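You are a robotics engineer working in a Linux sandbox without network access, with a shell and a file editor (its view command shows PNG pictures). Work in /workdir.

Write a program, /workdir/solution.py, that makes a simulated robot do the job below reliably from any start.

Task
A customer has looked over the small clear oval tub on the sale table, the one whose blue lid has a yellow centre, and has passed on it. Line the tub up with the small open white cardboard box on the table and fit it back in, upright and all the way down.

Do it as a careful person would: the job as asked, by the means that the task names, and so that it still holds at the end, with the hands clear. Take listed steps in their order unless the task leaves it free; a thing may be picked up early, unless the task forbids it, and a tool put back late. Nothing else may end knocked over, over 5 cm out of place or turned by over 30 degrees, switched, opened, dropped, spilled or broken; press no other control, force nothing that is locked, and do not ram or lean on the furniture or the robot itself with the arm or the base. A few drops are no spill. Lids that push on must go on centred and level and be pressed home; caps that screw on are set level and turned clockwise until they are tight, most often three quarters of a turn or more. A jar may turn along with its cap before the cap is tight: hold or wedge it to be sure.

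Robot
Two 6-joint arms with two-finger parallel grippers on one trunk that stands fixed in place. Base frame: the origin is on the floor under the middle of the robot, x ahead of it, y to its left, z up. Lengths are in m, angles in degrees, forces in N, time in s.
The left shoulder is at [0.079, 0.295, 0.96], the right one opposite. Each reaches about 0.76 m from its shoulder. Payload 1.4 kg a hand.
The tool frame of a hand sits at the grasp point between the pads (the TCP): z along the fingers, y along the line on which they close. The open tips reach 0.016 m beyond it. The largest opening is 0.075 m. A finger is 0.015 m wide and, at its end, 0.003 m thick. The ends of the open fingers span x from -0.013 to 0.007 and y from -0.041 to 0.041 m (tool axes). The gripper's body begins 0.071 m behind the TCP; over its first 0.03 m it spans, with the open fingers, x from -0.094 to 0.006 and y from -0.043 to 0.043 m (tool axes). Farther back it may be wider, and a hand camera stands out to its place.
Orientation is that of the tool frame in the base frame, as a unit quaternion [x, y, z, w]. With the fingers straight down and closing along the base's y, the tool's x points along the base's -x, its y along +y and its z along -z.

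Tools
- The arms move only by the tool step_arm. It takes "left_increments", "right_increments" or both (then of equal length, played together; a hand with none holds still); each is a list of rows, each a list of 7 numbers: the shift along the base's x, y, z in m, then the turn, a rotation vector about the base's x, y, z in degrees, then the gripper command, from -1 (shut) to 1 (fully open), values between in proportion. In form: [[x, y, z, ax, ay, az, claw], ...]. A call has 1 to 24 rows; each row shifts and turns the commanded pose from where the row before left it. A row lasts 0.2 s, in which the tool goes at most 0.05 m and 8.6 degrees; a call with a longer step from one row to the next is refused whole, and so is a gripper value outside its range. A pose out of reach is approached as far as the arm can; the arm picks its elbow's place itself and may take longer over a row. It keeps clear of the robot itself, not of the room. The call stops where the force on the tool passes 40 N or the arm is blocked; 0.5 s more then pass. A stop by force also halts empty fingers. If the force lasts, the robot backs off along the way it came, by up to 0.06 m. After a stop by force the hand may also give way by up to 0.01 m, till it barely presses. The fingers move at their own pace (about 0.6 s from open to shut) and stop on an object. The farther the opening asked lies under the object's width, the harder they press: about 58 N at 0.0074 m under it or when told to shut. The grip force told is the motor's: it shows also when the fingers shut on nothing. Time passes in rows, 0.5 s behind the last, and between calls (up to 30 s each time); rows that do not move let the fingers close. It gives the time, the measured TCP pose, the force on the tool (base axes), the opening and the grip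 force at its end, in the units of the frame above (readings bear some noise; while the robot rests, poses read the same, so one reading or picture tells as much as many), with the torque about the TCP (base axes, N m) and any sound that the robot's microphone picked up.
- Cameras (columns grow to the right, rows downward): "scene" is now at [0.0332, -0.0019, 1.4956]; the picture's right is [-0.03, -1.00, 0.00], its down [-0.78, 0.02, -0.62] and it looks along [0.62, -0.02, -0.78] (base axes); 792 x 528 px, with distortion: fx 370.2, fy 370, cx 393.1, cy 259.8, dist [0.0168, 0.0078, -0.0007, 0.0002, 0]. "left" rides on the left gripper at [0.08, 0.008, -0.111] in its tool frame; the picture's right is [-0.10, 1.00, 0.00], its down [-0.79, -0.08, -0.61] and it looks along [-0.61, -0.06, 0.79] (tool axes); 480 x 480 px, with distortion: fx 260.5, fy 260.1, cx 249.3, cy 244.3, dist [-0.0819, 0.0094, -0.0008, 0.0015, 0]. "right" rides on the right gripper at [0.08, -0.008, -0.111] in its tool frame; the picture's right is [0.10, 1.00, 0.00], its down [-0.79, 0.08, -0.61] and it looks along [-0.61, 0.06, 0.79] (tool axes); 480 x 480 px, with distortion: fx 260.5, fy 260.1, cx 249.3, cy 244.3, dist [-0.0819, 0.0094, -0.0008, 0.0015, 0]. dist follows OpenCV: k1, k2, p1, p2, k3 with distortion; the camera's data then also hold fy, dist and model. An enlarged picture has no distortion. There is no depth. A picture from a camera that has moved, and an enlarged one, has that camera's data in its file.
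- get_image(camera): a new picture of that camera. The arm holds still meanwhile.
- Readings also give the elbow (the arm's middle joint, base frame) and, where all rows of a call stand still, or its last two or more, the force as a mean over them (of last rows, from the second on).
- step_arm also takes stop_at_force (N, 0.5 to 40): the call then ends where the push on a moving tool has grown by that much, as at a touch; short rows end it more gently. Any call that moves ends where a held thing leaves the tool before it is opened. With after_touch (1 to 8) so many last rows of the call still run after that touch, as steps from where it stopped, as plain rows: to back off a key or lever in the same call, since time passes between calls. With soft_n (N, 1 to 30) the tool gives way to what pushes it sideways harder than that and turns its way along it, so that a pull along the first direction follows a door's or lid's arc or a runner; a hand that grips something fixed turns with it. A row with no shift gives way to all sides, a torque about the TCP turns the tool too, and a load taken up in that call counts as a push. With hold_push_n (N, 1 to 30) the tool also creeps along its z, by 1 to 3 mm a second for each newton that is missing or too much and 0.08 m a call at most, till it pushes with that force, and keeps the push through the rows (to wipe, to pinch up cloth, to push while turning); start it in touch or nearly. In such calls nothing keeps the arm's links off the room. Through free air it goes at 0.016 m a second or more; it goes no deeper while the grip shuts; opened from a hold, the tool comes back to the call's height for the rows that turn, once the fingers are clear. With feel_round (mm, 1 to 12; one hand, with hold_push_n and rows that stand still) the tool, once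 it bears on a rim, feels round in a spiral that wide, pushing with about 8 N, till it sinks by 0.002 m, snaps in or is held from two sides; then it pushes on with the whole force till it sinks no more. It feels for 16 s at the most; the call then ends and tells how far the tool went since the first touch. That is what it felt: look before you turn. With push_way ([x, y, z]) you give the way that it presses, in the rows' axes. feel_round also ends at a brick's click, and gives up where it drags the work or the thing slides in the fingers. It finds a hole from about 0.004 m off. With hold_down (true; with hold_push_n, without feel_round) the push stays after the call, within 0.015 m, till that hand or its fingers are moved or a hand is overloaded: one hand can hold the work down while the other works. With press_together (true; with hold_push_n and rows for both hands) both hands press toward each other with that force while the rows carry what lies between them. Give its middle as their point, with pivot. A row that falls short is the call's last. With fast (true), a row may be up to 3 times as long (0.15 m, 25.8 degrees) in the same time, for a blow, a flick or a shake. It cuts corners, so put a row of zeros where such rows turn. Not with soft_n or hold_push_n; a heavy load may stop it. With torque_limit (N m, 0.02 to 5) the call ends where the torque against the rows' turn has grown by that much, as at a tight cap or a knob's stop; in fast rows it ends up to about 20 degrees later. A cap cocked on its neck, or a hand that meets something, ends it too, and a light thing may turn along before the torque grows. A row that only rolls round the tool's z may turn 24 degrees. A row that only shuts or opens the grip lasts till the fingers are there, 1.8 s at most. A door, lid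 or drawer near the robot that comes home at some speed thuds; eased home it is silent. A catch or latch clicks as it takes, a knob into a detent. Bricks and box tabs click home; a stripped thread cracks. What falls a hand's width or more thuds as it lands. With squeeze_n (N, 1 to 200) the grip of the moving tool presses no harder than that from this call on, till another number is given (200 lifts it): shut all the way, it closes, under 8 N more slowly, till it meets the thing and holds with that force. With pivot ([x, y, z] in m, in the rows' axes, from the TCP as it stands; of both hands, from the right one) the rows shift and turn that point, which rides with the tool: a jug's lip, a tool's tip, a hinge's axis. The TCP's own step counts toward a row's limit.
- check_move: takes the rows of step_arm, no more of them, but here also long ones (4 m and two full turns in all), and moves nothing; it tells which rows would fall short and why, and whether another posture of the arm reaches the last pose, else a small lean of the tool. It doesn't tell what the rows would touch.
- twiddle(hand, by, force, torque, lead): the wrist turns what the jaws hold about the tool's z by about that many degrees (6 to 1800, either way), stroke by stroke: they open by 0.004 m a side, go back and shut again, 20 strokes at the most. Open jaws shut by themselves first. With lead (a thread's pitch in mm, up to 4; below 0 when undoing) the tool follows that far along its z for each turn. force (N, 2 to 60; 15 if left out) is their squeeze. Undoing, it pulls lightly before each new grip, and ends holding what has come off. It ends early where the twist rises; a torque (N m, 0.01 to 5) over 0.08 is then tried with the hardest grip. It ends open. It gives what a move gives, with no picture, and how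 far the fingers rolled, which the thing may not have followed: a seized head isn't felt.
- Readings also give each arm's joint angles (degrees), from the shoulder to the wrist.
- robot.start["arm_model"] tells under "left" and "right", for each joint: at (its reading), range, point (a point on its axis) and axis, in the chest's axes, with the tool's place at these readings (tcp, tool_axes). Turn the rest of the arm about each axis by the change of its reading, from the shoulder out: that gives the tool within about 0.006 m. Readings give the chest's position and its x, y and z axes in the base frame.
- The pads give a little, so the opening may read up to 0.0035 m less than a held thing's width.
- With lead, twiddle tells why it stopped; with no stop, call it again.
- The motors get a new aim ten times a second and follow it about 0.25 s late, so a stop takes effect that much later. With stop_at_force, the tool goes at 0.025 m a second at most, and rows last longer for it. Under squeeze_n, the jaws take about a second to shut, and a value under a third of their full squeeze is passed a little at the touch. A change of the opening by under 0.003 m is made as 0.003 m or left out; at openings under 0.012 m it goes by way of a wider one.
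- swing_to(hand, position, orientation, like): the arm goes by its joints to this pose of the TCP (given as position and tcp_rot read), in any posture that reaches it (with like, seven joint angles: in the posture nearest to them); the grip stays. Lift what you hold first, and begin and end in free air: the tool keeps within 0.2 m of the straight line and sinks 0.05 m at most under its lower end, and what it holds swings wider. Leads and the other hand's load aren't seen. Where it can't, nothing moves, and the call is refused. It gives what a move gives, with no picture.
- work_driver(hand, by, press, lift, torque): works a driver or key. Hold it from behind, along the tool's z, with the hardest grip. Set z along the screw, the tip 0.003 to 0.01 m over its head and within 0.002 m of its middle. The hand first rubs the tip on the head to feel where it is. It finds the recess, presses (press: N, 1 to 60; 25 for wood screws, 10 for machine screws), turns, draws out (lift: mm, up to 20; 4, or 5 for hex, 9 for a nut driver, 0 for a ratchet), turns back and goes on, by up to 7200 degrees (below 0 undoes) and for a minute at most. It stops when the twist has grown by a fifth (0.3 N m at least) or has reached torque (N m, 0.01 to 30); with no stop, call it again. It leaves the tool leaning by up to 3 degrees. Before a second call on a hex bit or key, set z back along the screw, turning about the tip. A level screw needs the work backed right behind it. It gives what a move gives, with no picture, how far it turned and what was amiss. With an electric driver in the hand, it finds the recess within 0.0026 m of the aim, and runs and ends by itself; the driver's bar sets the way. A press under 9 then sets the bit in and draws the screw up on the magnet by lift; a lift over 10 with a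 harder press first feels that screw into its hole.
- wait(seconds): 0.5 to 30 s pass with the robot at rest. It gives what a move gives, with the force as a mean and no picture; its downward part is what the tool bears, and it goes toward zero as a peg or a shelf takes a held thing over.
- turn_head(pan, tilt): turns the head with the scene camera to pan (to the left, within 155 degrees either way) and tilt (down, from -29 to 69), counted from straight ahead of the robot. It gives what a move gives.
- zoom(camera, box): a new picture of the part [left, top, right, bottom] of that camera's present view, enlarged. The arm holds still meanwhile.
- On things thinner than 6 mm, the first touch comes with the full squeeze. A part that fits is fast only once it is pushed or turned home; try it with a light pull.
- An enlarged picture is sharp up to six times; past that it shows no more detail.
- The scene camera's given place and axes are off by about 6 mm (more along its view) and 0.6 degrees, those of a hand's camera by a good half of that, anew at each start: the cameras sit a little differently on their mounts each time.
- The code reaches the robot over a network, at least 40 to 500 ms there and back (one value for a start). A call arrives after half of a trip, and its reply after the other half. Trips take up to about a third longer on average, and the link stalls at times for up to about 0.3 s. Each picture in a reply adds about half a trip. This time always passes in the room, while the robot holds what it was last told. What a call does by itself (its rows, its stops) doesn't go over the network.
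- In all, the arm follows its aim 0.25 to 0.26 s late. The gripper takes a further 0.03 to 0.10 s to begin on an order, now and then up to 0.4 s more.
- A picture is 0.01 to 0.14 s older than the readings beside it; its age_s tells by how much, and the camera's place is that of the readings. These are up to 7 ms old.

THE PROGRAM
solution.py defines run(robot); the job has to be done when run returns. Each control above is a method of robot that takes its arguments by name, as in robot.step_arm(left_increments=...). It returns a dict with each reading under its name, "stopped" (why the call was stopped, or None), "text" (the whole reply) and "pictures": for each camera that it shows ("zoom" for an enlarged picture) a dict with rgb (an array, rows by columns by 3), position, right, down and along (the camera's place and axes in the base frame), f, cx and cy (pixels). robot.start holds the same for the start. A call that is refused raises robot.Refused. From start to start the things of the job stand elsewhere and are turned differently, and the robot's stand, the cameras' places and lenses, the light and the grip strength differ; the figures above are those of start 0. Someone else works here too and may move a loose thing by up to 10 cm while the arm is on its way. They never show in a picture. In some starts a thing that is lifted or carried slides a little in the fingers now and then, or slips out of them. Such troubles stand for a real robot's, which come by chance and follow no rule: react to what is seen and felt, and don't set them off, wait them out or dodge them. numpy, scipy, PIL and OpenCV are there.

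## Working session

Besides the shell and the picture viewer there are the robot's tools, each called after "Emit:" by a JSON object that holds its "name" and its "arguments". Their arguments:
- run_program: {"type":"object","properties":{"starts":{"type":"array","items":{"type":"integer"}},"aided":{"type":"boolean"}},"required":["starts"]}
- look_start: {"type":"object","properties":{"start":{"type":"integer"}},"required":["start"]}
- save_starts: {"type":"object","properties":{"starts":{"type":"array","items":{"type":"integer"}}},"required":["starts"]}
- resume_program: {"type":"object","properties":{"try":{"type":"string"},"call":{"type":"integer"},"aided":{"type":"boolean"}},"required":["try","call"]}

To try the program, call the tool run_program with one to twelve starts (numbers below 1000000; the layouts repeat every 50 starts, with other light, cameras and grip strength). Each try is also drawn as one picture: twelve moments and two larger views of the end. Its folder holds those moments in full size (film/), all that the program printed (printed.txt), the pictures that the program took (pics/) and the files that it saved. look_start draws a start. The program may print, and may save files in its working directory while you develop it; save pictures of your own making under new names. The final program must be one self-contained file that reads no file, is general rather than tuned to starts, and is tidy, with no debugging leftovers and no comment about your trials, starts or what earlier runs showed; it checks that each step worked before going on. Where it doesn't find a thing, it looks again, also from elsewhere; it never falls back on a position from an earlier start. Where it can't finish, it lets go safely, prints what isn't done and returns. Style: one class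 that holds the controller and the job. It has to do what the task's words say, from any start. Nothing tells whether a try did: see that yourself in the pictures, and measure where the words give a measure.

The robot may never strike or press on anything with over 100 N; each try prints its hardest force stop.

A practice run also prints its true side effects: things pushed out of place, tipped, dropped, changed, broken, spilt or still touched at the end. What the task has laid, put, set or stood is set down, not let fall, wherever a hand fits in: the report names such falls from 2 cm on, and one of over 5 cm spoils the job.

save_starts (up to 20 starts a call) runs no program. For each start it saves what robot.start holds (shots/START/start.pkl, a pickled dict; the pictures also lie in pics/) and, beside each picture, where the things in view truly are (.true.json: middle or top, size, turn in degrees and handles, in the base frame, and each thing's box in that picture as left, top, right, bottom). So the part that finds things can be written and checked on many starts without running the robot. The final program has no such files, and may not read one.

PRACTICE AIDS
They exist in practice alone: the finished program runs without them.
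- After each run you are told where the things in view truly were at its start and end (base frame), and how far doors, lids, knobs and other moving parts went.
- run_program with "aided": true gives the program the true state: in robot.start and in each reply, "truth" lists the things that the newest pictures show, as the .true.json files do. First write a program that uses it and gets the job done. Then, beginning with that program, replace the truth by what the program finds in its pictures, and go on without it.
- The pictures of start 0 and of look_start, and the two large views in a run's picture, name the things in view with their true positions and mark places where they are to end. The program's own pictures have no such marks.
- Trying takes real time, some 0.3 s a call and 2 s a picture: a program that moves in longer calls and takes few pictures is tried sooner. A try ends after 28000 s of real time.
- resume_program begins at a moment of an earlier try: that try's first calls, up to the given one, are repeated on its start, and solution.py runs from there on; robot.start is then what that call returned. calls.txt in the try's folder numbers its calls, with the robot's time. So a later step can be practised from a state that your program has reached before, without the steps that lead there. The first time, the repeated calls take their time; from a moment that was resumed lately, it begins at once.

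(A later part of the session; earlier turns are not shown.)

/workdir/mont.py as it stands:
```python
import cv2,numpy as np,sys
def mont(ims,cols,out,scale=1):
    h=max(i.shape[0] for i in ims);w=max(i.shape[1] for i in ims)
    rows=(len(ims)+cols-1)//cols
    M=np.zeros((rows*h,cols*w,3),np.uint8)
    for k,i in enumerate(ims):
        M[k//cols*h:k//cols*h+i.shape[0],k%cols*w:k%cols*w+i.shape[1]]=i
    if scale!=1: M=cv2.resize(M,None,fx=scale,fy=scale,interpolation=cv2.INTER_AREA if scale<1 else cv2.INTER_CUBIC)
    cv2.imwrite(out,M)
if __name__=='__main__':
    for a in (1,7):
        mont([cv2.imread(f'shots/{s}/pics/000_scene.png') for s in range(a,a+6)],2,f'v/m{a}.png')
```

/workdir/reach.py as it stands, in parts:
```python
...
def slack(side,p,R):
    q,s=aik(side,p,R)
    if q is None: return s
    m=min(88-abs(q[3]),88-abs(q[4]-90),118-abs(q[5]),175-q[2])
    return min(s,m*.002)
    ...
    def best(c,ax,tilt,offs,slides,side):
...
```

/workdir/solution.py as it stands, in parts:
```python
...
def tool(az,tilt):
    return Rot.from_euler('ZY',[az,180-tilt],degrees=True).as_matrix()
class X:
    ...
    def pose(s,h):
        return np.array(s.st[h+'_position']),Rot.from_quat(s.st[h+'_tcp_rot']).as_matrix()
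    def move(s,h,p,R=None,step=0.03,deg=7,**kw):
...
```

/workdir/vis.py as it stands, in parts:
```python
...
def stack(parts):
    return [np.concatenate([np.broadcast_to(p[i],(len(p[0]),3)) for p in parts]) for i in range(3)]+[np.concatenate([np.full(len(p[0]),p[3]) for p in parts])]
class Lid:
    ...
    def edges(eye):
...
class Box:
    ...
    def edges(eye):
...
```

```bash
cd /workdir; mkdir -p src; cat > src/a_geom.py <<'E'
"""Fit the clear oval tub, upright and lined up, into the small white cardboard box.

The lid is a little wider than the open fingers, so the tub is taken end-on: the hand
leans forward and pinches the lid's two long sides just short of their widest place.
The scene camera finds the things; the working hand's own camera measures them, which
also takes out the difference between the hand's read and true pose.
"""
from itertools import product
from types import SimpleNamespace

import cv2
import numpy as np
from scipy.spatial.transform import Rotation

UP = np.array([0.0, 0.0, 1.0])
HANDS = {"left": 1, "right": -1}

# The things, in metres. Sizes are half-lengths along the long, short and upright axes.
TABLE_Z = 0.80
LID = np.array([0.0495, 0.038, 0.008])
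LID_DISC = 0.0176
LID_RISE = 0.096
TUB_TOP, TUB_FOOT = (0.044, 0.034), (0.041, 0.031)
BOX = np.array([0.075, 0.0425, 0.0275])
BOX_WALL, BOX_FLOOR = 0.003, 0.004

# The gripper, in its tool frame: the finger plate's leading edge, from the tip upward.
FINGER_EDGE = np.array([[-0.004, 0.0, 0.015], [-0.042, 0.0, -0.018]])
MOUNT_SHIFTS = np.arange(-0.012, 0.012, 0.0002)


# ---------------------------------------------------------------- geometry

def unit(a):
    return a / (np.linalg.norm(a, axis=-1, keepdims=True) + 1e-12)


def ramp(x, zero, one):
    return np.clip((x - zero) / (one - zero), 0, 1)


def wrap(angle, period=180):
    return (angle + period / 2) % period - period / 2


def about_z(angle):
    c, s = np.cos(np.radians(angle)), np.sin(np.radians(angle))
    return np.array([[c, -s, 0], [s, c, 0], [0, 0, 1]])


def yaw_of(vector):
    return np.degrees(np.arctan2(vector[1], vector[0]))


def lean_of(R):
    return np.degrees(np.arccos(np.clip(R[2, 2], -1, 1)))


def turn_between(A, B):
    """The rotation vector, in degrees about the base's axes, that takes A to B."""
    return Rotation.from_matrix(B @ A.T).as_rotvec(degrees=True)


def tool_axes(heading, tilt):
    """Fingers leaning by `tilt` from straight down toward `heading`, closing level."""
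    c, s = np.cos(np.radians(tilt)), np.sin(np.radians(tilt))
    return about_z(heading) @ np.array([[-c, 0, s], [0, 1, 0], [-s, 0, -c]])


def oval(a, b, power=2.9, n=64):
    """Points, tangents and outward normals of a rounded oval."""
    t = np.linspace(0, 2 * np.pi, n, endpoint=False)
    r = (abs(np.cos(t)) ** power + abs(np.sin(t)) ** power) ** (-1 / power)
    ring = np.c_[a * r * np.cos(t), b * r * np.sin(t), 0 * t]
    tangent = unit(np.roll(ring, -1, 0) - np.roll(ring, 1, 0))
    return ring, tangent, np.cross(tangent, UP)


def shoulder(hand):
    return np.array([0.06, 0.3 * HANDS[hand], 0.96])


def reach_slack(hand, p, R):
    """How far a pose lies inside the arm's reach, in m; a joint's degree counts 2 mm."""
    upper, fore, wrist = 0.264, 0.2522, 0.0706
    d = p - 0.1665 * R[:, 2] - 0.0439 * R[:, 0] - shoulder(hand)
    ahead = unit(d * [1, 1, 0])
    pitch = np.arctan2(-R[2, 2], R[:, 2] @ ahead)
    r, h = d @ ahead - 0.02 - wrist * np.cos(pitch), d[2] + wrist * np.sin(pitch)
    span = np.hypot(r, h)
    if span >= upper + fore or span < 0.05:
        return min(upper + fore - span, span - 0.05)
    rise = np.arctan2(h, r) + np.arccos((upper**2 + span**2 - fore**2) / (2 * upper * span))
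    elbow = np.arccos((span**2 - upper**2 - fore**2) / (2 * upper * fore)) + 0.24
    swivel = np.cos(pitch) * UP + np.sin(pitch) * ahead
    joints = np.degrees([elbow, pitch + rise - elbow,
                         np.arcsin(R[1, 2] * ahead[0] - R[0, 2] * ahead[1]),
                         np.arctan2(R[:, 1] @ swivel, -R[:, 0] @ swivel)])
    return min(upper + fore - span, 0.002 * ([175, 88, 88, 118] - abs(joints)).min())


def grip_offset(skew, tilt, width=0.0735, bite=0.011):
    """From the lid's middle to the TCP, in level axes that point along the hand's heading.

    The heading lies `skew` degrees off the lid's long axis. The fingers' leading edges
    stand where the lid is `width` across and meet its skirt `bite` above their tips.
    """
    ring = oval(*LID[:2], n=720)[0] @ about_z(-skew).T
    ring = ring[np.argsort(ring[:, 0])]
    low, high = np.minimum.accumulate(ring[:, 1]), np.maximum.accumulate(ring[:, 1])
    i = np.argmax(high - low >= width)
    edge = FINGER_EDGE[0] + bite * unit(FINGER_EDGE[1] - FINGER_EDGE[0])
    return np.array([ring[i, 0], (low[i] + high[i]) / 2, -LID[2]]) - tool_axes(0, tilt) @ edge


E
cat > src/b_vis.py <<'E'
# ---------------------------------------------------------------- pictures

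def make_view(picture):
    f = picture["f"]
    axes = np.array([picture["right"], picture["down"], picture["along"]]).T
    return SimpleNamespace(
        pos=np.array(picture["position"], float), axes=Rotation.from_matrix(axes).as_matrix(),
        f=f, dist=np.array(picture.get("dist", np.zeros(5)), float),
        K=np.array([[f, 0, picture["cx"]], [0, picture.get("fy", f), picture["cy"]], [0, 0, 1]]),
        rgb=cv2.GaussianBlur(picture["rgb"].astype(np.float32), (0, 0), 0.8),
        size=np.array(picture["rgb"].shape[1::-1]),
        hidden=np.zeros(picture["rgb"].shape[:2], np.float32))


def project(view, points):
    d = (points - view.pos) @ view.axes
    z = np.maximum(d[..., 2], 1e-3)
    x, y = d[..., 0] / z, d[..., 1] / z
    k1, k2, p1, p2, _ = view.dist
    r = np.minimum(x * x + y * y, 3)
    gain = 1 + k1 * r + k2 * r * r
    xy = np.stack([x * gain + 2 * p1 * x * y + p2 * (r + 2 * x * x),
                   y * gain + 2 * p2 * x * y + p1 * (r + 2 * y * y)], -1)
    return xy * np.diag(view.K)[:2] + view.K[:2, 2]


def ray(view, uv):
    xy = cv2.undistortPoints(np.array(uv, float).reshape(1, 1, 2), view.K, view.dist)[0, 0]
    return unit(view.axes @ [*xy, 1])


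def on_level(view, uv, z):
    way = ray(view, uv)
    return view.pos + way * (z - view.pos[2]) / way[2]


def sample(image, uv):
    grid = uv.reshape(-1, uv.shape[-2], 2).astype(np.float32)
    out = cv2.remap(image, grid, None, cv2.INTER_LINEAR, borderMode=cv2.BORDER_REPLICATE)
    return out.reshape(uv.shape[:-1] + image.shape[2:])


def shows(view, uv):
    return (uv > 2).all(-1) & (uv < view.size - 3).all(-1) & (sample(view.hidden, uv) < 0.5)


def hide(view, points, margin=2):
    """Mark the convex outline of these points as covering what lies behind it."""
    hull = cv2.convexHull(np.clip(project(view, points), -2000, 3000).astype(np.int32))
    cv2.fillConvexPoly(view.hidden, hull, 1)
    cv2.polylines(view.hidden, [hull], True, 1, 2 * margin)


def blueness(c):
    return np.log((c[..., 2] + 6) / (c[..., :2].max(-1) + 6))


def yellowness(c):
    return np.log((c[..., :2].min(-1) + 6) / (c[..., 2] + 6))


def warmth(c):
    return np.log((c[..., 0] + 6) / (c[..., 2] + 6))


def lightness(c):
    return np.log(c.sum(-1) + 18)


def finger_evidence(view, p, R, opening):
    """Edge strength along both fingers' leading edges for each sideways mount shift."""
    line = np.linspace(*FINGER_EDGE, 24)[5:]
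    rows = []
    for side in (1, -1):
        points = line + (side * opening / 2 + MOUNT_SHIFTS)[:, None, None] * [0, 1, 0]
        a, b = (lightness(sample(view.rgb, project(view, (points + [0, d, 0]) @ R.T + p)))
                for d in (-0.0005, 0.0005))
        rows.append(abs(np.clip(a - b, -0.3, 0.3).mean(1)))
    return np.array(rows)


def mount_shift(evidence):
    """How far sideways the fingers appear from where the camera's given place puts them."""
    gap = MOUNT_SHIFTS[:, None] - MOUNT_SHIFTS
    score = (evidence[0][:, None] + evidence[1]) * (abs(gap - 0.003) < 0.005)
    return MOUNT_SHIFTS[list(np.unravel_index(score.argmax(), score.shape))].mean()


# ---------------------------------------------------------------- outline models
# A shape gives its edges as seen from an eye in its own frame (points, tangents, outward
# hints, kinds) and rates how well the colours inside and outside an edge suit its kind.

def join_edges(parts):
    columns = [np.concatenate([np.broadcast_to(part[i], part[0].shape) for part in parts])
               for i in range(3)]
    return (*columns, np.concatenate([np.full(len(part[0]), part[3]) for part in parts]))


def lid_edges(eye):
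    ring, tangent, normal = oval(*LID[:2])
    facing = (normal * unit((eye - ring) * [1, 1, 0])).sum(1)
    near = facing > 0.1
    top = facing < -0.1 if eye[2] > LID[2] else near
    parts = [(ring[near] - LID[2] * UP, tangent[near], -UP, "outline"),
             (ring[top] + LID[2] * UP, tangent[top], UP, "outline")]
    for i in np.nonzero(facing * np.roll(facing, -1) < 0)[0]:
        j = (i + 1) % len(ring)
        point = ring[i] + (ring[j] - ring[i]) * facing[i] / (facing[i] - facing[j])
        parts.append((point + np.linspace(-0.006, 0.006, 7)[:, None] * UP, UP, normal[i], "side"))
    if unit(eye)[2] > 0.2:
        ring, tangent, normal = oval(LID_DISC, LID_DISC, 2, 24)
        parts.append((ring + LID[2] * UP, tangent, normal, "disc"))
    return join_edges(parts)


def lid_match(inner, outer, kind):
    outline = ramp(blueness(inner) - blueness(outer), 0.05, 0.3) * ramp(blueness(inner), 0.05, 0.25)
    disc = ramp(yellowness(inner) - yellowness(outer), 0.1, 0.5) * ramp(yellowness(inner), -0.1, 0.1)
    glossy = 0.6 * ramp(np.linalg.norm(np.log((inner + 10) / (outer + 10)), axis=-1), 0.1, 0.5)
    return np.where(kind == "disc", disc, np.maximum(outline, glossy * (kind == "side")))


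def box_edges(eye):
    sides = np.array([[1.0, 0, 0], [0, 1, 0], [-1, 0, 0], [0, -1, 0]])
    front = sides @ eye > abs(sides) @ BOX
    top = BOX[2] * UP
    parts = []
    for i, out in enumerate(sides):
        along = sides[(i + 1) % 4]
        depth, length = abs(out) @ BOX, abs(along) @ BOX
        line = np.arange(0.005 - length, length - 0.004, 0.005)[:, None] * along + depth * out
        if front[i]:
            parts += [(line - top, along, -UP, "outline"),
                      (line - BOX_WALL * out + top, along, -out, "near rim")]
        else:
            parts += [(line + top, along, out, "outline"),
                      (line - BOX_WALL * out + top, along, -out, "far rim")]
        if front[i] != front[(i + 1) % 4]:
            corner = depth * out + length * along + np.linspace(-0.023, 0.023, 10)[:, None] * UP
            parts.append((corner, UP, along if front[i] else out, "outline"))
    return join_edges(parts)


def box_match(inner, outer, kind):
    outline = ramp(warmth(outer) - warmth(inner), 0.03, 0.25) * ramp(warmth(inner), 0.6, 0.4)
    rim = (ramp(lightness(inner) - lightness(outer), 0.02, 0.2)
           * ramp(np.maximum(warmth(inner), warmth(outer)), 0.5, 0.3))
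    return np.where(kind == "outline", outline, rim * np.where(kind == "near rim", 1, 0.6))


LID_SHAPE = SimpleNamespace(edges=lid_edges, match=lid_match)
BOX_SHAPE = SimpleNamespace(edges=box_edges, match=box_match)


def outline_in(view, shape, p, R):
    """The shape's edge points in space, their pixels, outward pixel normals and kinds."""
    points, tangents, hints, kind = shape.edges((view.pos - p) @ R)
    points = points @ R.T + p
    uv = project(view, points)
    normal = unit((project(view, points + 1e-3 * tangents @ R.T) - uv)[:, ::-1] * [1, -1])
    outward = project(view, points + 1e-3 * hints @ R.T) - uv
    return points, uv, normal * np.sign((outward * normal).sum(1))[:, None], kind


def seek(view, shape, p, R, span):
    """Slide and scale the outline over the picture; gives the place that suits it best."""
    _, uv, normal, kind = outline_in(view, shape, p, R)
    distance = np.linalg.norm(p - view.pos)
    scale, middle = view.f / distance, project(view, p)
    gap = max(2.0, 0.003 * scale) * normal
    steps = np.arange(-span, span, 0.002) * scale
    shifts = np.stack(np.meshgrid(steps, steps), -1).reshape(-1, 1, 2)
    found = []
    for size in (0.92, 1.0, 1.08):
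        at = middle + (uv - middle) * size + shifts
        seen = shows(view, at)
        match = shape.match(sample(view.rgb, at - gap), sample(view.rgb, at + gap), kind)
        score = (match * seen).sum(1) / (seen.sum(1) + 0.25 * len(uv))
        found.append((score.max(), size, *(middle + shifts[score.argmax(), 0])))
    _, size, *pixel = max(found)
    return view.pos + ray(view, pixel) * distance / size


def align(view, shape, p, R, shift=0.02, turn=3.0, first=0.005):
    """Pull the outline onto the picture's edges, within a leeway of `shift` and `turn`."""
    p0, R0 = p, R
    prior = 1 / np.r_[shift * np.ones(3), np.radians(turn) * np.ones(3)] ** 2
    scale = view.f / np.linalg.norm(p - view.pos)
    for width in np.geomspace(first, 0.0005, 7):
        sigma = max(1.0, width * scale)
        points, uv, normal, kind = outline_in(view, shape, p, R)
        steps = np.arange(-4 * sigma - 2, 4 * sigma + 2.1, 0.5)
        line, across = uv[:, None] + steps[:, None] * normal[:, None], normal[:, None]
        gap = max(1.3, 0.001 * scale) * across
        slope = np.linalg.norm(sample(view.rgb, line + 0.6 * across)
                               - sample(view.rgb, line - 0.6 * across), axis=2)
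        crest = (slope >= np.roll(slope, 1, 1)) & (slope >= np.roll(slope, -1, 1))
        match = shape.match(sample(view.rgb, line - gap), sample(view.rgb, line + gap), kind[:, None])
        match = match * crest * ramp(slope, 1, 8) * shows(view, line)
        seen = shows(view, uv)
        motions = [*np.eye(3), *(np.cross(axis, points - p) for axis in np.eye(3))]
        J = np.stack([((project(view, points + 1e-4 * m) - uv) * normal).sum(1) / 1e-4
                      for m in motions], 1)
        drift, x = np.r_[p - p0, np.radians(turn_between(R0, R))], np.zeros(6)
        for _ in range(6):
            pull = match * np.exp(-0.5 * ((steps - (J @ x)[:, None]) / sigma) ** 2)
            mass = pull.sum(1)
            weight = seen * mass / (mass + 0.2) / (2 * sigma**2)
            x = np.linalg.solve(J.T @ (J * weight[:, None]) + np.diag(prior),
                                J.T @ (weight * (pull @ steps) / (mass + 1e-9)) - prior * drift)
        p, R = p + x[:3], Rotation.from_rotvec(x[3:]).as_matrix() @ R
    score = (seen * np.minimum(mass / 0.5, 1)).sum() / max(seen.sum(), 0.4 * len(seen))
    return SimpleNamespace(p=p, R=R, yaw=yaw_of(R[:, 0]), score=score)


E
cat > src/exp1.py <<'E'
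import pickle,sys
class Job:
    def __init__(s,robot):
        s.robot=robot; s.now=dict(robot.start); s.claw={h:1 for h in HANDS}; s.twist={h:np.eye(3) for h in HANDS}
        s.aim={h:s.read(h) for h in HANDS}; s.mount={}; s.evidence={}; s.log=[]; s.T={}
        for h in HANDS:
            p,R=s.read(h); v=make_view(robot.start['pictures'][h]); s.mount[h]=((v.pos-p)@R,R.T@v.axes); s.evidence[h]=finger_evidence(v,p,R,.075)
        s.note(robot.start)
    def note(s,o):
        s.now.update(o); s.log.append(o); s.T.update({t['name']:t for t in o.get('truth',[])}); return o
    def read(s,h): return np.array(s.now[h+'_position']),Rotation.from_quat(s.now[h+'_tcp_rot']).as_matrix()
    def pose(s,h):
        p,R=s.read(h); return p,R@s.twist[h]
    def send(s,h,p,R,step,**kw):
        p0,R0=s.aim[h]; d,w=p-p0,turn_between(R0,R)
        n=int(np.ceil(max(np.linalg.norm(d)/step,np.linalg.norm(w)/min(7,step*300),1)))
        rows=[[*(d/n),*(w/n),s.claw[h]]]*n
        for i in range(0,n,24): o=s.note(s.robot.step_arm(**{h+'_increments':rows[i:i+24]},**kw))
        s.aim[h]=(p,R); q,Q=s.read(h)
        if o['stopped'] or np.linalg.norm(q-p)>.02 or np.linalg.norm(turn_between(Q,R))>4: print('rebase',o['stopped'],q-p); s.aim[h]=(q,Q)
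    def go(s,h,p,R,step=.03,tries=0):
        R=R@s.twist[h].T; s.send(h,p,R,step)
        for _ in range(tries):
            e=p-s.read(h)[0]
            if np.linalg.norm(e)<.0012: break
            s.send(h,s.aim[h][0]+e,R,.005)
    def view(s,h):
        v=make_view(s.note(s.robot.get_image(camera=h))['pictures'][h]); mp,mR=s.mount[h]
        R=v.axes@mR.T; p=v.pos-R@mp
        if s.claw[h]>0: s.evidence[h]+=finger_evidence(v,p,R,.075)
        R=R@s.twist[h]; v.pos=p+R@(mp-[0,mount_shift(s.evidence[h]),0]); v.axes=R@mR; v.tcp=p; v.tool=R
        return v
    def tt(s):
        t=s.T['oval tub']; l=s.T['oval tub lid']; return f"{t['centre']} {t['yaw']} tilt {t['tilt']} lid {l['centre']}"
    def trial(s,h,skew,tilt,force):
        t=s.T['oval tub']; lid=np.array(t['centre'])+[0,0,.046]; yaw=wrap(t['yaw']); az=yaw+skew; u=about_z(az)[:,0]
        print('--- skew',skew,'tilt',tilt,'force',force,s.tt())
        s.go(h,lid-.07*u+.08*UP,tool_axes(az,55)); v=s.view(h)
        f=align(v,LID_SHAPE,seek(v,LID_SHAPE,lid,about_z(yaw),.04),about_z(yaw))
        E=about_z(yaw)@f.R.T; s.twist[h]=s.twist[h]@v.tool.T@E@v.tool; seen=v.tcp+E@(f.p-v.tcp)
        print(' look',((seen-lid)*1e3).round(1),turn_between(np.eye(3),s.twist[h]).round(1),round(f.score,2),mount_shift(s.evidence[h]).round(4))
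        R=tool_axes(az,tilt); off=about_z(az)@grip_offset(skew,tilt)
        s.go(h,seen+off-.05*u+.05*UP,R); s.go(h,seen+off-.05*u,R,.015,2); v=s.view(h)
        f=align(v,LID_SHAPE,seen,about_z(yaw),.006,1.5,.003); print(' near',((f.p-seen)@about_z(az)*1e3).round(1),turn_between(about_z(yaw),f.R).round(1),round(f.score,2))
        seen=f.p
        s.go(h,seen+off-.018*u,R,.008,3); s.view(h); print(' mid ',s.tt())
        s.send(h,s.aim[h][0]+.018*u,s.aim[h][1],.004); s.view(h); print(' in  ',s.tt(),((s.read(h)[0]-seen-off)@about_z(az)*1e3).round(1))
        s.claw[h]=-1; s.note(s.robot.step_arm(**{h+'_increments':[[0]*6+[-1]]},squeeze_n=force)); s.view(h); print(' shut',s.tt(),s.now[h+'_grip_width'],s.now[h+'_grasp_force'])
        p=s.read(h)[0]; s.go(h,p+.04*UP,R,.008); s.view(h); print(' up  ',s.tt(),s.now[h+'_grip_width'])
        s.go(h,p+.04*UP+[0,.05,0],R,.025); s.go(h,p+.04*UP,R,.025); s.note(s.robot.wait(seconds=5)); s.view(h); print(' wait',s.tt(),s.now[h+'_grip_width'])
        s.go(h,p,R,.006,1); s.claw[h]=1; s.note(s.robot.step_arm(**{h+'_increments':[[0]*6+[1]]})); s.view(h); print(' open',s.tt())
        s.go(h,p-.045*u+.01*UP,R,.008); s.go(h,p-.05*u+.07*UP,R); s.view(h)
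def run(robot):
    sys.stdout=open('out.txt','w',buffering=1)
    j=Job(robot); j.go('right',np.array([.27,-.38,1.02]),tool_axes(0,0))
    try:
        for a in [(0,55,15),(20,55,15),(-30,55,15),(0,70,15),(20,70,15),(0,80,15),(-20,80,15),(30,75,15),(0,55,35),(-40,55,15)]: j.trial('left',*a)
    finally: pickle.dump(j.log,open('log.pkl','wb'))
E
cat src/a_geom.py src/b_vis.py src/exp1.py > solution.py; python3 -c "
from solution import *
import reach
for h,p,az,t in(('left',[.5,.1,.88],-70,55),('right',[.5,-.1,.88],70,80),('left',[.6,.1,.88],60,75),('left',[.45,.2,.88],0,80)): print(reach_slack(h,np.array(p),tool_axes(az,t)),reach.slack(h,np.array(p),reach.tool(az,t)))
for a in((0,55),(20,55),(0,80)): print(grip_offset(*a))"
```

```text
0.0896628825575015 0.08966288255724136
0.05485320924753494 0.05485320924701421
-0.06144019301412773 -0.06140022790256516
0.02339016260359867 0.023394513523194205
[-3.47922982e-02  3.86085614e-05 -1.36132683e-02]
[-0.03731139  0.00532067 -0.01361327]
[-3.11610703e-02  3.86085614e-05 -1.87661422e-02]
```

Emit:
{"name": "run_program", "arguments": {"starts": [19], "aided": true}}

```text
start 19: the program ran to its end; ended at 438 s after 281 calls; force stops 0; side effects: none; picture: runs/008_start19/film.png
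truly, at the start (base frame, m): oval tub middle [0.61, 0.145, 0.85], turned 180.0 degrees; small cardboard tray middle [0.56, -0.238, 0.827], turned -102.0 degrees; oval tub lid middle [0.61, 0.145, 0.896], turned 180.0 degrees
truly, at the end (base frame, m): oval tub middle [0.774, 0.037, 0.835], turned 155.0 degrees; white box top [0.56, -0.238, 0.804], turned -102.0 degrees; oval tub lid middle [0.754, -0.004, 0.839], turned 155.0 degrees; scale power switch middle [0.845, 0.143, 0.822], slid to 0.0 (shut 0.0, open 0.008); coin middle [0.81, 0.25, 0.801], turned 180.0 degrees; kitchen scale tare button middle [0.857, 0.021, 0.819], slid to -0.0 (shut 0.0, open 0.002); pepper-labeled shaker flap middle [0.816, -0.078, 0.865], turned to -0.0 degrees (shut 0.0, open 120.0); coin middle [0.81, 0.295, 0.801], turned -110.0 degrees; pepper-labeled shaker top middle [0.84, -0.08, 0.858], turned 175.0 degrees; pepper-labeled shaker middle [0.84, -0.08, 0.83], turned 175.0 degrees; kitchen scale middle [0.937, 0.084, 0.809], turned -85.0 degrees; rubber stamp middle [0.92, 0.29, 0.839], turned -90.0 degrees; salt-labeled shaker flap middle [0.82, -0.167, 0.865], turned to -0.0 degrees (shut 0.0, open 120.0); sponge middle [0.83, 0.39, 0.816]; salt-labeled shaker top middle [0.84, -0.165, 0.858], turned -176.0 degrees; salt-labeled shaker middle [0.84, -0.165, 0.83], turned -176.0 degrees
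truly, parts that move: pepper-labeled shaker flap turns from 0 (shut) to 120 (open) degrees: -0 at the start, -0 to -0 on the way, -0 at the end; salt-labeled shaker flap turns from 0 (shut) to 120 (open) degrees: -0 at the start, -0 to -0 on the way, -0 at the end; kitchen scale tare button slides from 0 (shut) to 2 (open) mm: -0 at the start, -0 to -0 on the way, -0 at the end; scale power switch slides from 0 (shut) to 8 (open) mm: 0 at the start, 0 to 0 on the way, 0 at the end; dial turns from 0 (shut) to 355 (open) degrees: 0 at the start, 0 to 0 on the way, 0 at the end
```

```bash
cd /workdir; cat runs/008*/out.txt | sed 's/ lid .*\]\( \|$\)/ /' 
```

```text
--- skew 0 tilt 55 force 15 [0.61, 0.145, 0.85] 180.0 tilt 0 
 look [ 5.6 -6.4  6.3] [ 1.   1.9 -1.3] 0.99 -0.0002
 near [ 0.9 -4.9  0.5] [-0.1  0.5 -0. ] 0.72
 mid  [0.614, 0.143, 0.85] 178.0 tilt 0 
 in   [0.623, 0.138, 0.85] 174.0 tilt 0 
 shut [0.624, 0.135, 0.85] 175.0 tilt 0 0.0685 13.5
 up   [0.617, 0.138, 0.873] 175.0 tilt 2 0.0685
 wait [0.621, 0.137, 0.89] 175.0 tilt 1 0.0685
 open [0.623, 0.136, 0.85] 174.0 tilt 0 
--- skew 20 tilt 55 force 15 [0.623, 0.136, 0.85] 174.0 tilt 0 
 look [ 4.2 -9.7  7.7] [ 1.1  1.5 -0.6] 0.92 0.0039
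 near [ 0.5 -2.  -0.6] [-0.7  0.  -0.2] 0.66
 mid  [0.623, 0.136, 0.85] 174.0 tilt 0 
 in   [0.637, 0.134, 0.85] 167.0 tilt 0 
 shut [0.657, 0.13, 0.85] 160.0 tilt 0 0.0 0.1
 up   [0.658, 0.13, 0.85] 160.0 tilt 0 0.0
 wait [0.658, 0.13, 0.85] 160.0 tilt 0 0.0
 open [0.666, 0.131, 0.85] 160.0 tilt 0 
--- skew -30 tilt 55 force 15 [0.666, 0.131, 0.85] 160.0 tilt 0 
 look [ 6.4 -4.1  3.4] [ 0.9  1.3 -3.5] 0.82 -0.0014
 near [ 1.6  0.2 -0.3] [ 1.3  0.5 -0.1] 0.75
 mid  [0.666, 0.131, 0.85] 160.0 tilt 0 
 in   [0.672, 0.128, 0.85] 165.0 tilt 0 
 shut [0.694, 0.117, 0.85] 171.0 tilt 0 0.0 0.0
 up   [0.696, 0.117, 0.85] 170.0 tilt 0 0.0
 wait [0.696, 0.117, 0.85] 170.0 tilt 0 0.0
 open [0.701, 0.115, 0.85] 169.0 tilt 0 
--- skew 0 tilt 70 force 15 [0.701, 0.115, 0.85] 169.0 tilt 0 
 look [ 4.2 -4.2  7.6] [-0.   2.  -2.9] 0.9 -0.0014
 near [-0.9 -1.2  1.6] [-0.5  0.9  0.2] 0.85
 mid  [0.701, 0.115, 0.85] 169.0 tilt 0 
 in   [0.707, 0.109, 0.85] 163.0 tilt 0 
 shut [0.714, 0.108, 0.852] 152.0 tilt 4 0.065 7.3
rebase None [-0.0052  0.0012 -0.0193]
 up   [0.707, 0.11, 0.87] 152.0 tilt 5 0.0627
rebase None [0.0015 0.0008 0.0223]
 wait [0.716, 0.11, 0.913] 152.0 tilt 4 0.0627
 open [0.717, 0.113, 0.85] 155.0 tilt 0 
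--- skew 20 tilt 70 force 15 [0.717, 0.113, 0.85] 155.0 tilt 0 
 look [ 4.3 -5.   8. ] [ 0.5  2.3 -2.1] 0.94 -0.0013
 near [-0.6  1.5  1.6] [ 0.2  0.6 -0.4] 0.73
 mid  [0.717, 0.113, 0.85] 155.0 tilt 0 
 in   [0.717, 0.113, 0.85] 155.0 tilt 0 
 shut [0.72, 0.113, 0.851] 158.0 tilt 1 0.0688 16.2
rebase None [-0.0015 -0.0002 -0.0246]
 up   [0.717, 0.114, 0.863] 158.0 tilt 3 0.0688
rebase None [ 0.0022 -0.0002  0.0241]
 wait [0.723, 0.113, 0.914] 157.0 tilt 1 0.0688
 open [0.721, 0.114, 0.85] 158.0 tilt 0 
--- skew 0 tilt 80 force 15 [0.721, 0.114, 0.85] 158.0 tilt 0 
 look [ 5.3 -3.4  7.2] [ 1.4  2.2 -2.4] 0.88 -0.0013
rebase stopped in row 2 (left hand): the arm was blocked (hand on something outside); the commanded pose is now the measured one [ 0.00656892 -0.00634741  0.01792942]
 near [-2.9 -0.7  3.3] [ 0.3 -0.  -0. ] 0.65
 mid  [0.721, 0.114, 0.85] 158.0 tilt 0 
 in   [0.732, 0.116, 0.85] 166.0 tilt 1 
 shut [0.734, 0.117, 0.85] 166.0 tilt 0 0.071 16.2
rebase None [-0.0042  0.0013 -0.0223]
 up   [0.727, 0.119, 0.863] 166.0 tilt 4 0.0707
 wait [0.734, 0.115, 0.909] 166.0 tilt 1 0.0707
rebase None [ 0.0031 -0.0015  0.0234]
 open [0.734, 0.117, 0.85] 168.0 tilt 1 
--- skew -20 tilt 80 force 15 [0.733, 0.116, 0.85] 167.0 tilt 0 
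 look [ 5.6 -3.3  7.4] [ 1.4  1.6 -2.9] 0.82 -0.0012
rebase None [ 0.00590807 -0.00124601  0.02099413]
 near [-0.7 -2.5  2.6] [0.5 0.6 0.5] 0.71
 mid  [0.733, 0.116, 0.85] 168.0 tilt 0 
 in   [0.734, 0.116, 0.85] 169.0 tilt 0 
 shut [0.752, 0.103, 0.852] 172.0 tilt 4 0.0422 0.2
 up   [0.752, 0.098, 0.856] 170.0 tilt 11 0.0
 wait [0.749, 0.108, 0.85] 163.0 tilt 0 0.0
rebase None [0.0053 0.0074 0.0306]
rebase None [0.0085 0.0002 0.0287]
 open [0.746, 0.104, 0.853] 163.0 tilt 6 
rebase None [ 0.00204018 -0.01080876 -0.0177    ]
rebase None [-0.01466647  0.00766805 -0.0433    ]
--- skew 30 tilt 75 force 15 [0.731, 0.085, 0.835] 118.0 tilt 85 
 look [  4.9 -35.3 -17. ] [ 1.2 -0.7 -1.9] 0.18 -0.0012
rebase None [0.00377421 0.00453427 0.02622687]
rebase stopped in row 6 (left hand): the arm was blocked (hand on something outside); the commanded pose is now the measured one [0.00717421 0.00523427 0.02742687]
rebase None [0.00737421 0.00383427 0.02852687]
 near [-3.3 -3.6  0.7] [ 0.2  0.2 -0.3] 0.25
rebase stopped in row 5 (left hand): the arm was blocked (hand on something outside); the commanded pose is now the measured one [0.00864995 0.00240089 0.03392401]
rebase None [0.00794995 0.00150089 0.03142401]
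rebase stopped in row 7 (left hand): the arm was blocked (hand on something outside); the commanded pose is now the measured one [ 0.01084995 -0.00109911  0.03522401]
rebase None [ 0.01004995 -0.00169911  0.03232401]
 mid  [0.735, 0.079, 0.835] 131.0 tilt 85 
 in   [0.746, 0.068, 0.836] 133.0 tilt 84 
 shut [0.77, 0.055, 0.835] 123.0 tilt 85 0.0198 11.2
rebase None [-0.0093  0.0005 -0.0386]
 up   [0.763, 0.071, 0.838] 142.0 tilt 85 0.016
 wait [0.77, 0.073, 0.881] 143.0 tilt 86 0.0157
 open [0.765, 0.067, 0.835] 147.0 tilt 85 
--- skew 0 tilt 55 force 35 [0.768, 0.067, 0.835] 152.0 tilt 85 
 look [ -4.1 -11.8  -4.9] [-0.4  2.9 -0. ] 0.19 -0.0012
 near [ 0.2 -8.  -5.3] [ 0.1 -0.3  0.1] 0.28
 mid  [0.773, 0.064, 0.835] 159.0 tilt 86 
 in   [0.775, 0.04, 0.836] 154.0 tilt 87 
 shut [0.775, 0.034, 0.835] 156.0 tilt 85 0.0 36.5
 up   [0.774, 0.034, 0.835] 156.0 tilt 85 0.0
 wait [0.774, 0.034, 0.835] 156.0 tilt 85 0.0
 open [0.774, 0.037, 0.835] 155.0 tilt 85 
--- skew -40 tilt 55 force 15 [0.774, 0.037, 0.835] 155.0 tilt 85 
rebase None [-0.03811672 -0.00784155 -0.024     ]
 look [ -4.6 -13.5 -15.8] [-1.6  5.2  0.1] 0.16 -0.0012
rebase None [-0.02007495 -0.00616488  0.03500432]
rebase None [-0.01997495 -0.00566488  0.08140432]
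rebase None [-0.02017495 -0.00536488  0.06800432]
rebase None [-0.02067495 -0.00406488  0.06470432]
 near [-1.3  0.7  4.3] [0.3 0.8 0.2] 0.28
rebase None [-0.03440281  0.02319039  0.05961232]
rebase None [-0.03810281  0.02339039  0.04121232]
rebase None [-0.03690281  0.02249039  0.03531232]
rebase None [-0.03550281  0.02279039  0.03881232]
 mid  [0.774, 0.037, 0.835] 155.0 tilt 85 
 in   [0.774, 0.037, 0.835] 155.0 tilt 85 
 shut [0.774, 0.037, 0.835] 155.0 tilt 85 0.0006 0.0
rebase None [-0.0007  0.0011 -0.0393]
 up   [0.774, 0.037, 0.835] 155.0 tilt 85 0.0006
rebase None [-0.0038 -0.0472 -0.0464]
rebase None [-0.0038  0.0017 -0.0429]
 wait [0.774, 0.037, 0.835] 155.0 tilt 85 0.0006
rebase None [-0.0102  0.0024  0.0093]
rebase None [-0.0126  0.0025  0.0105]
 open [0.774, 0.037, 0.835] 155.0 tilt 85 
rebase None [ 0.00051782 -0.02148385 -0.005     ]
rebase None [ 0.00263091 -0.02501539 -0.0596    ]
```

```bash
cd /workdir; cat > t4.py <<'E'
import pickle,numpy as np,cv2
from mont import mont
L=pickle.load(open('runs/008_start19/log.pkl','rb'))
P=[o for o in L[1:] if 'left' in o.get('pictures',{})]
mont([P[k*9+i]['pictures']['left']['rgb'][::-1,::-1,::-1][130:400,110:370] for k in (0,1,4) for i in (1,2,3,4,5)],5,'v/a.png',1.15)
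for o in L[1:34]:
    if 'left_position' in o: print(o['time'],o['left_position'],o['left_ft_force'],o['left_joint angles'])
E
python3 t4.py
```

```text
2.6 [0.2763, 0.4476, 0.9945] [-0.2, -0.7, -0.1] [-29.3, 5.8, 0.0, 95.2, 78.8, 90.6, -29.2]
6.3 [0.5354, 0.1474, 0.9765] [-5.8, 3.0, -1.7] [22.6, 15.8, 0.0, 101.9, 9.8, 107.9, 13.2]
8.4 [0.5314, 0.1397, 0.945] [0.9, -0.1, 1.8] [24.5, 17.1, 0.0, 109.3, -1.0, 110.9, 13.0]
10.2 [0.5303, 0.1388, 0.8954] [1.0, 0.1, 2.2] [24.7, 22.2, 0.0, 114.9, -11.5, 111.0, 13.1]
11.5 [0.5319, 0.1385, 0.889] [2.2, -0.9, 1.7] [24.7, 23.2, 0.0, 115.2, -12.9, 111.0, 13.1]
14.1 [0.5616, 0.1338, 0.8917] [-4.6, 1.7, 0.2] [23.8, 28.3, 0.0, 106.9, -10.0, 110.8, 12.4]
15.2 [0.563, 0.1331, 0.8901] [-4.0, 0.9, -0.9] [23.8, 28.8, 0.0, 106.5, -10.0, 110.8, 12.4]
16.3 [0.5632, 0.1336, 0.889] [-4.5, 1.3, -0.2] [23.7, 28.9, 0.0, 106.5, -10.0, 110.8, 12.3]
18.8 [0.5825, 0.1342, 0.8895] [-6.8, 2.5, 0.3] [22.7, 32.2, 0.0, 101.4, -8.6, 109.9, 11.7]
21.0 [0.5827, 0.1341, 0.8898] [-3.9, 1.3, 0.0] [22.7, 32.1, 0.0, 101.3, -8.6, 109.8, 11.5]
23.7 [0.5773, 0.1361, 0.9145] [0.4, -0.8, -3.4] [22.7, 29.3, 0.0, 97.9, 0.0, 109.8, 11.4]
25.6 [0.5803, 0.1849, 0.9199] [6.5, -2.3, -1.6] [16.4, 26.0, 0.0, 102.0, -2.1, 104.7, 8.0]
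26.9 [0.5791, 0.1346, 0.9299] [-7.3, 3.5, -0.4] [22.6, 27.7, 0.0, 97.7, 0.0, 109.3, 11.3]
32.9 [0.5793, 0.1345, 0.93] [-4.2, 2.3, -0.8] [22.6, 27.7, 0.0, 97.6, 0.0, 109.3, 11.3]
35.8 [0.5806, 0.134, 0.8931] [-0.2, 0.2, 1.4] [22.6, 31.5, 0.0, 100.9, -6.7, 109.3, 11.3]
36.9 [0.582, 0.134, 0.8902] [-2.2, 1.2, 0.1] [22.5, 32.0, 0.0, 100.9, -7.5, 109.3, 11.3]
38.2 [0.5823, 0.1346, 0.8894] [-3.8, 1.1, 1.2] [22.5, 32.1, 0.0, 100.9, -7.5, 109.3, 11.3]
41.2 [0.5376, 0.1355, 0.895] [5.6, -1.8, -0.8] [24.9, 24.1, 0.0, 111.3, -8.5, 111.4, 12.8]
42.7 [0.5307, 0.1356, 0.951] [4.2, -2.2, -2.7] [25.2, 17.5, 0.0, 106.4, 3.2, 111.7, 13.1]
44.6 [0.5532, 0.1208, 0.9793] [-5.9, 4.5, -1.6] [28.8, 24.9, 0.0, 89.2, 17.3, 125.4, 25.3]
46.8 [0.5414, 0.112, 0.9477] [1.3, -0.3, 1.9] [30.4, 25.6, 0.0, 94.7, 12.7, 126.2, 27.8]
48.5 [0.5419, 0.1106, 0.8973] [0.1, -0.7, 4.1] [30.6, 29.8, 0.0, 100.6, 2.5, 126.4, 28.0]
49.8 [0.5411, 0.1104, 0.8896] [2.3, -1.2, 2.5] [30.7, 30.5, 0.0, 101.5, 1.1, 126.5, 28.1]
```

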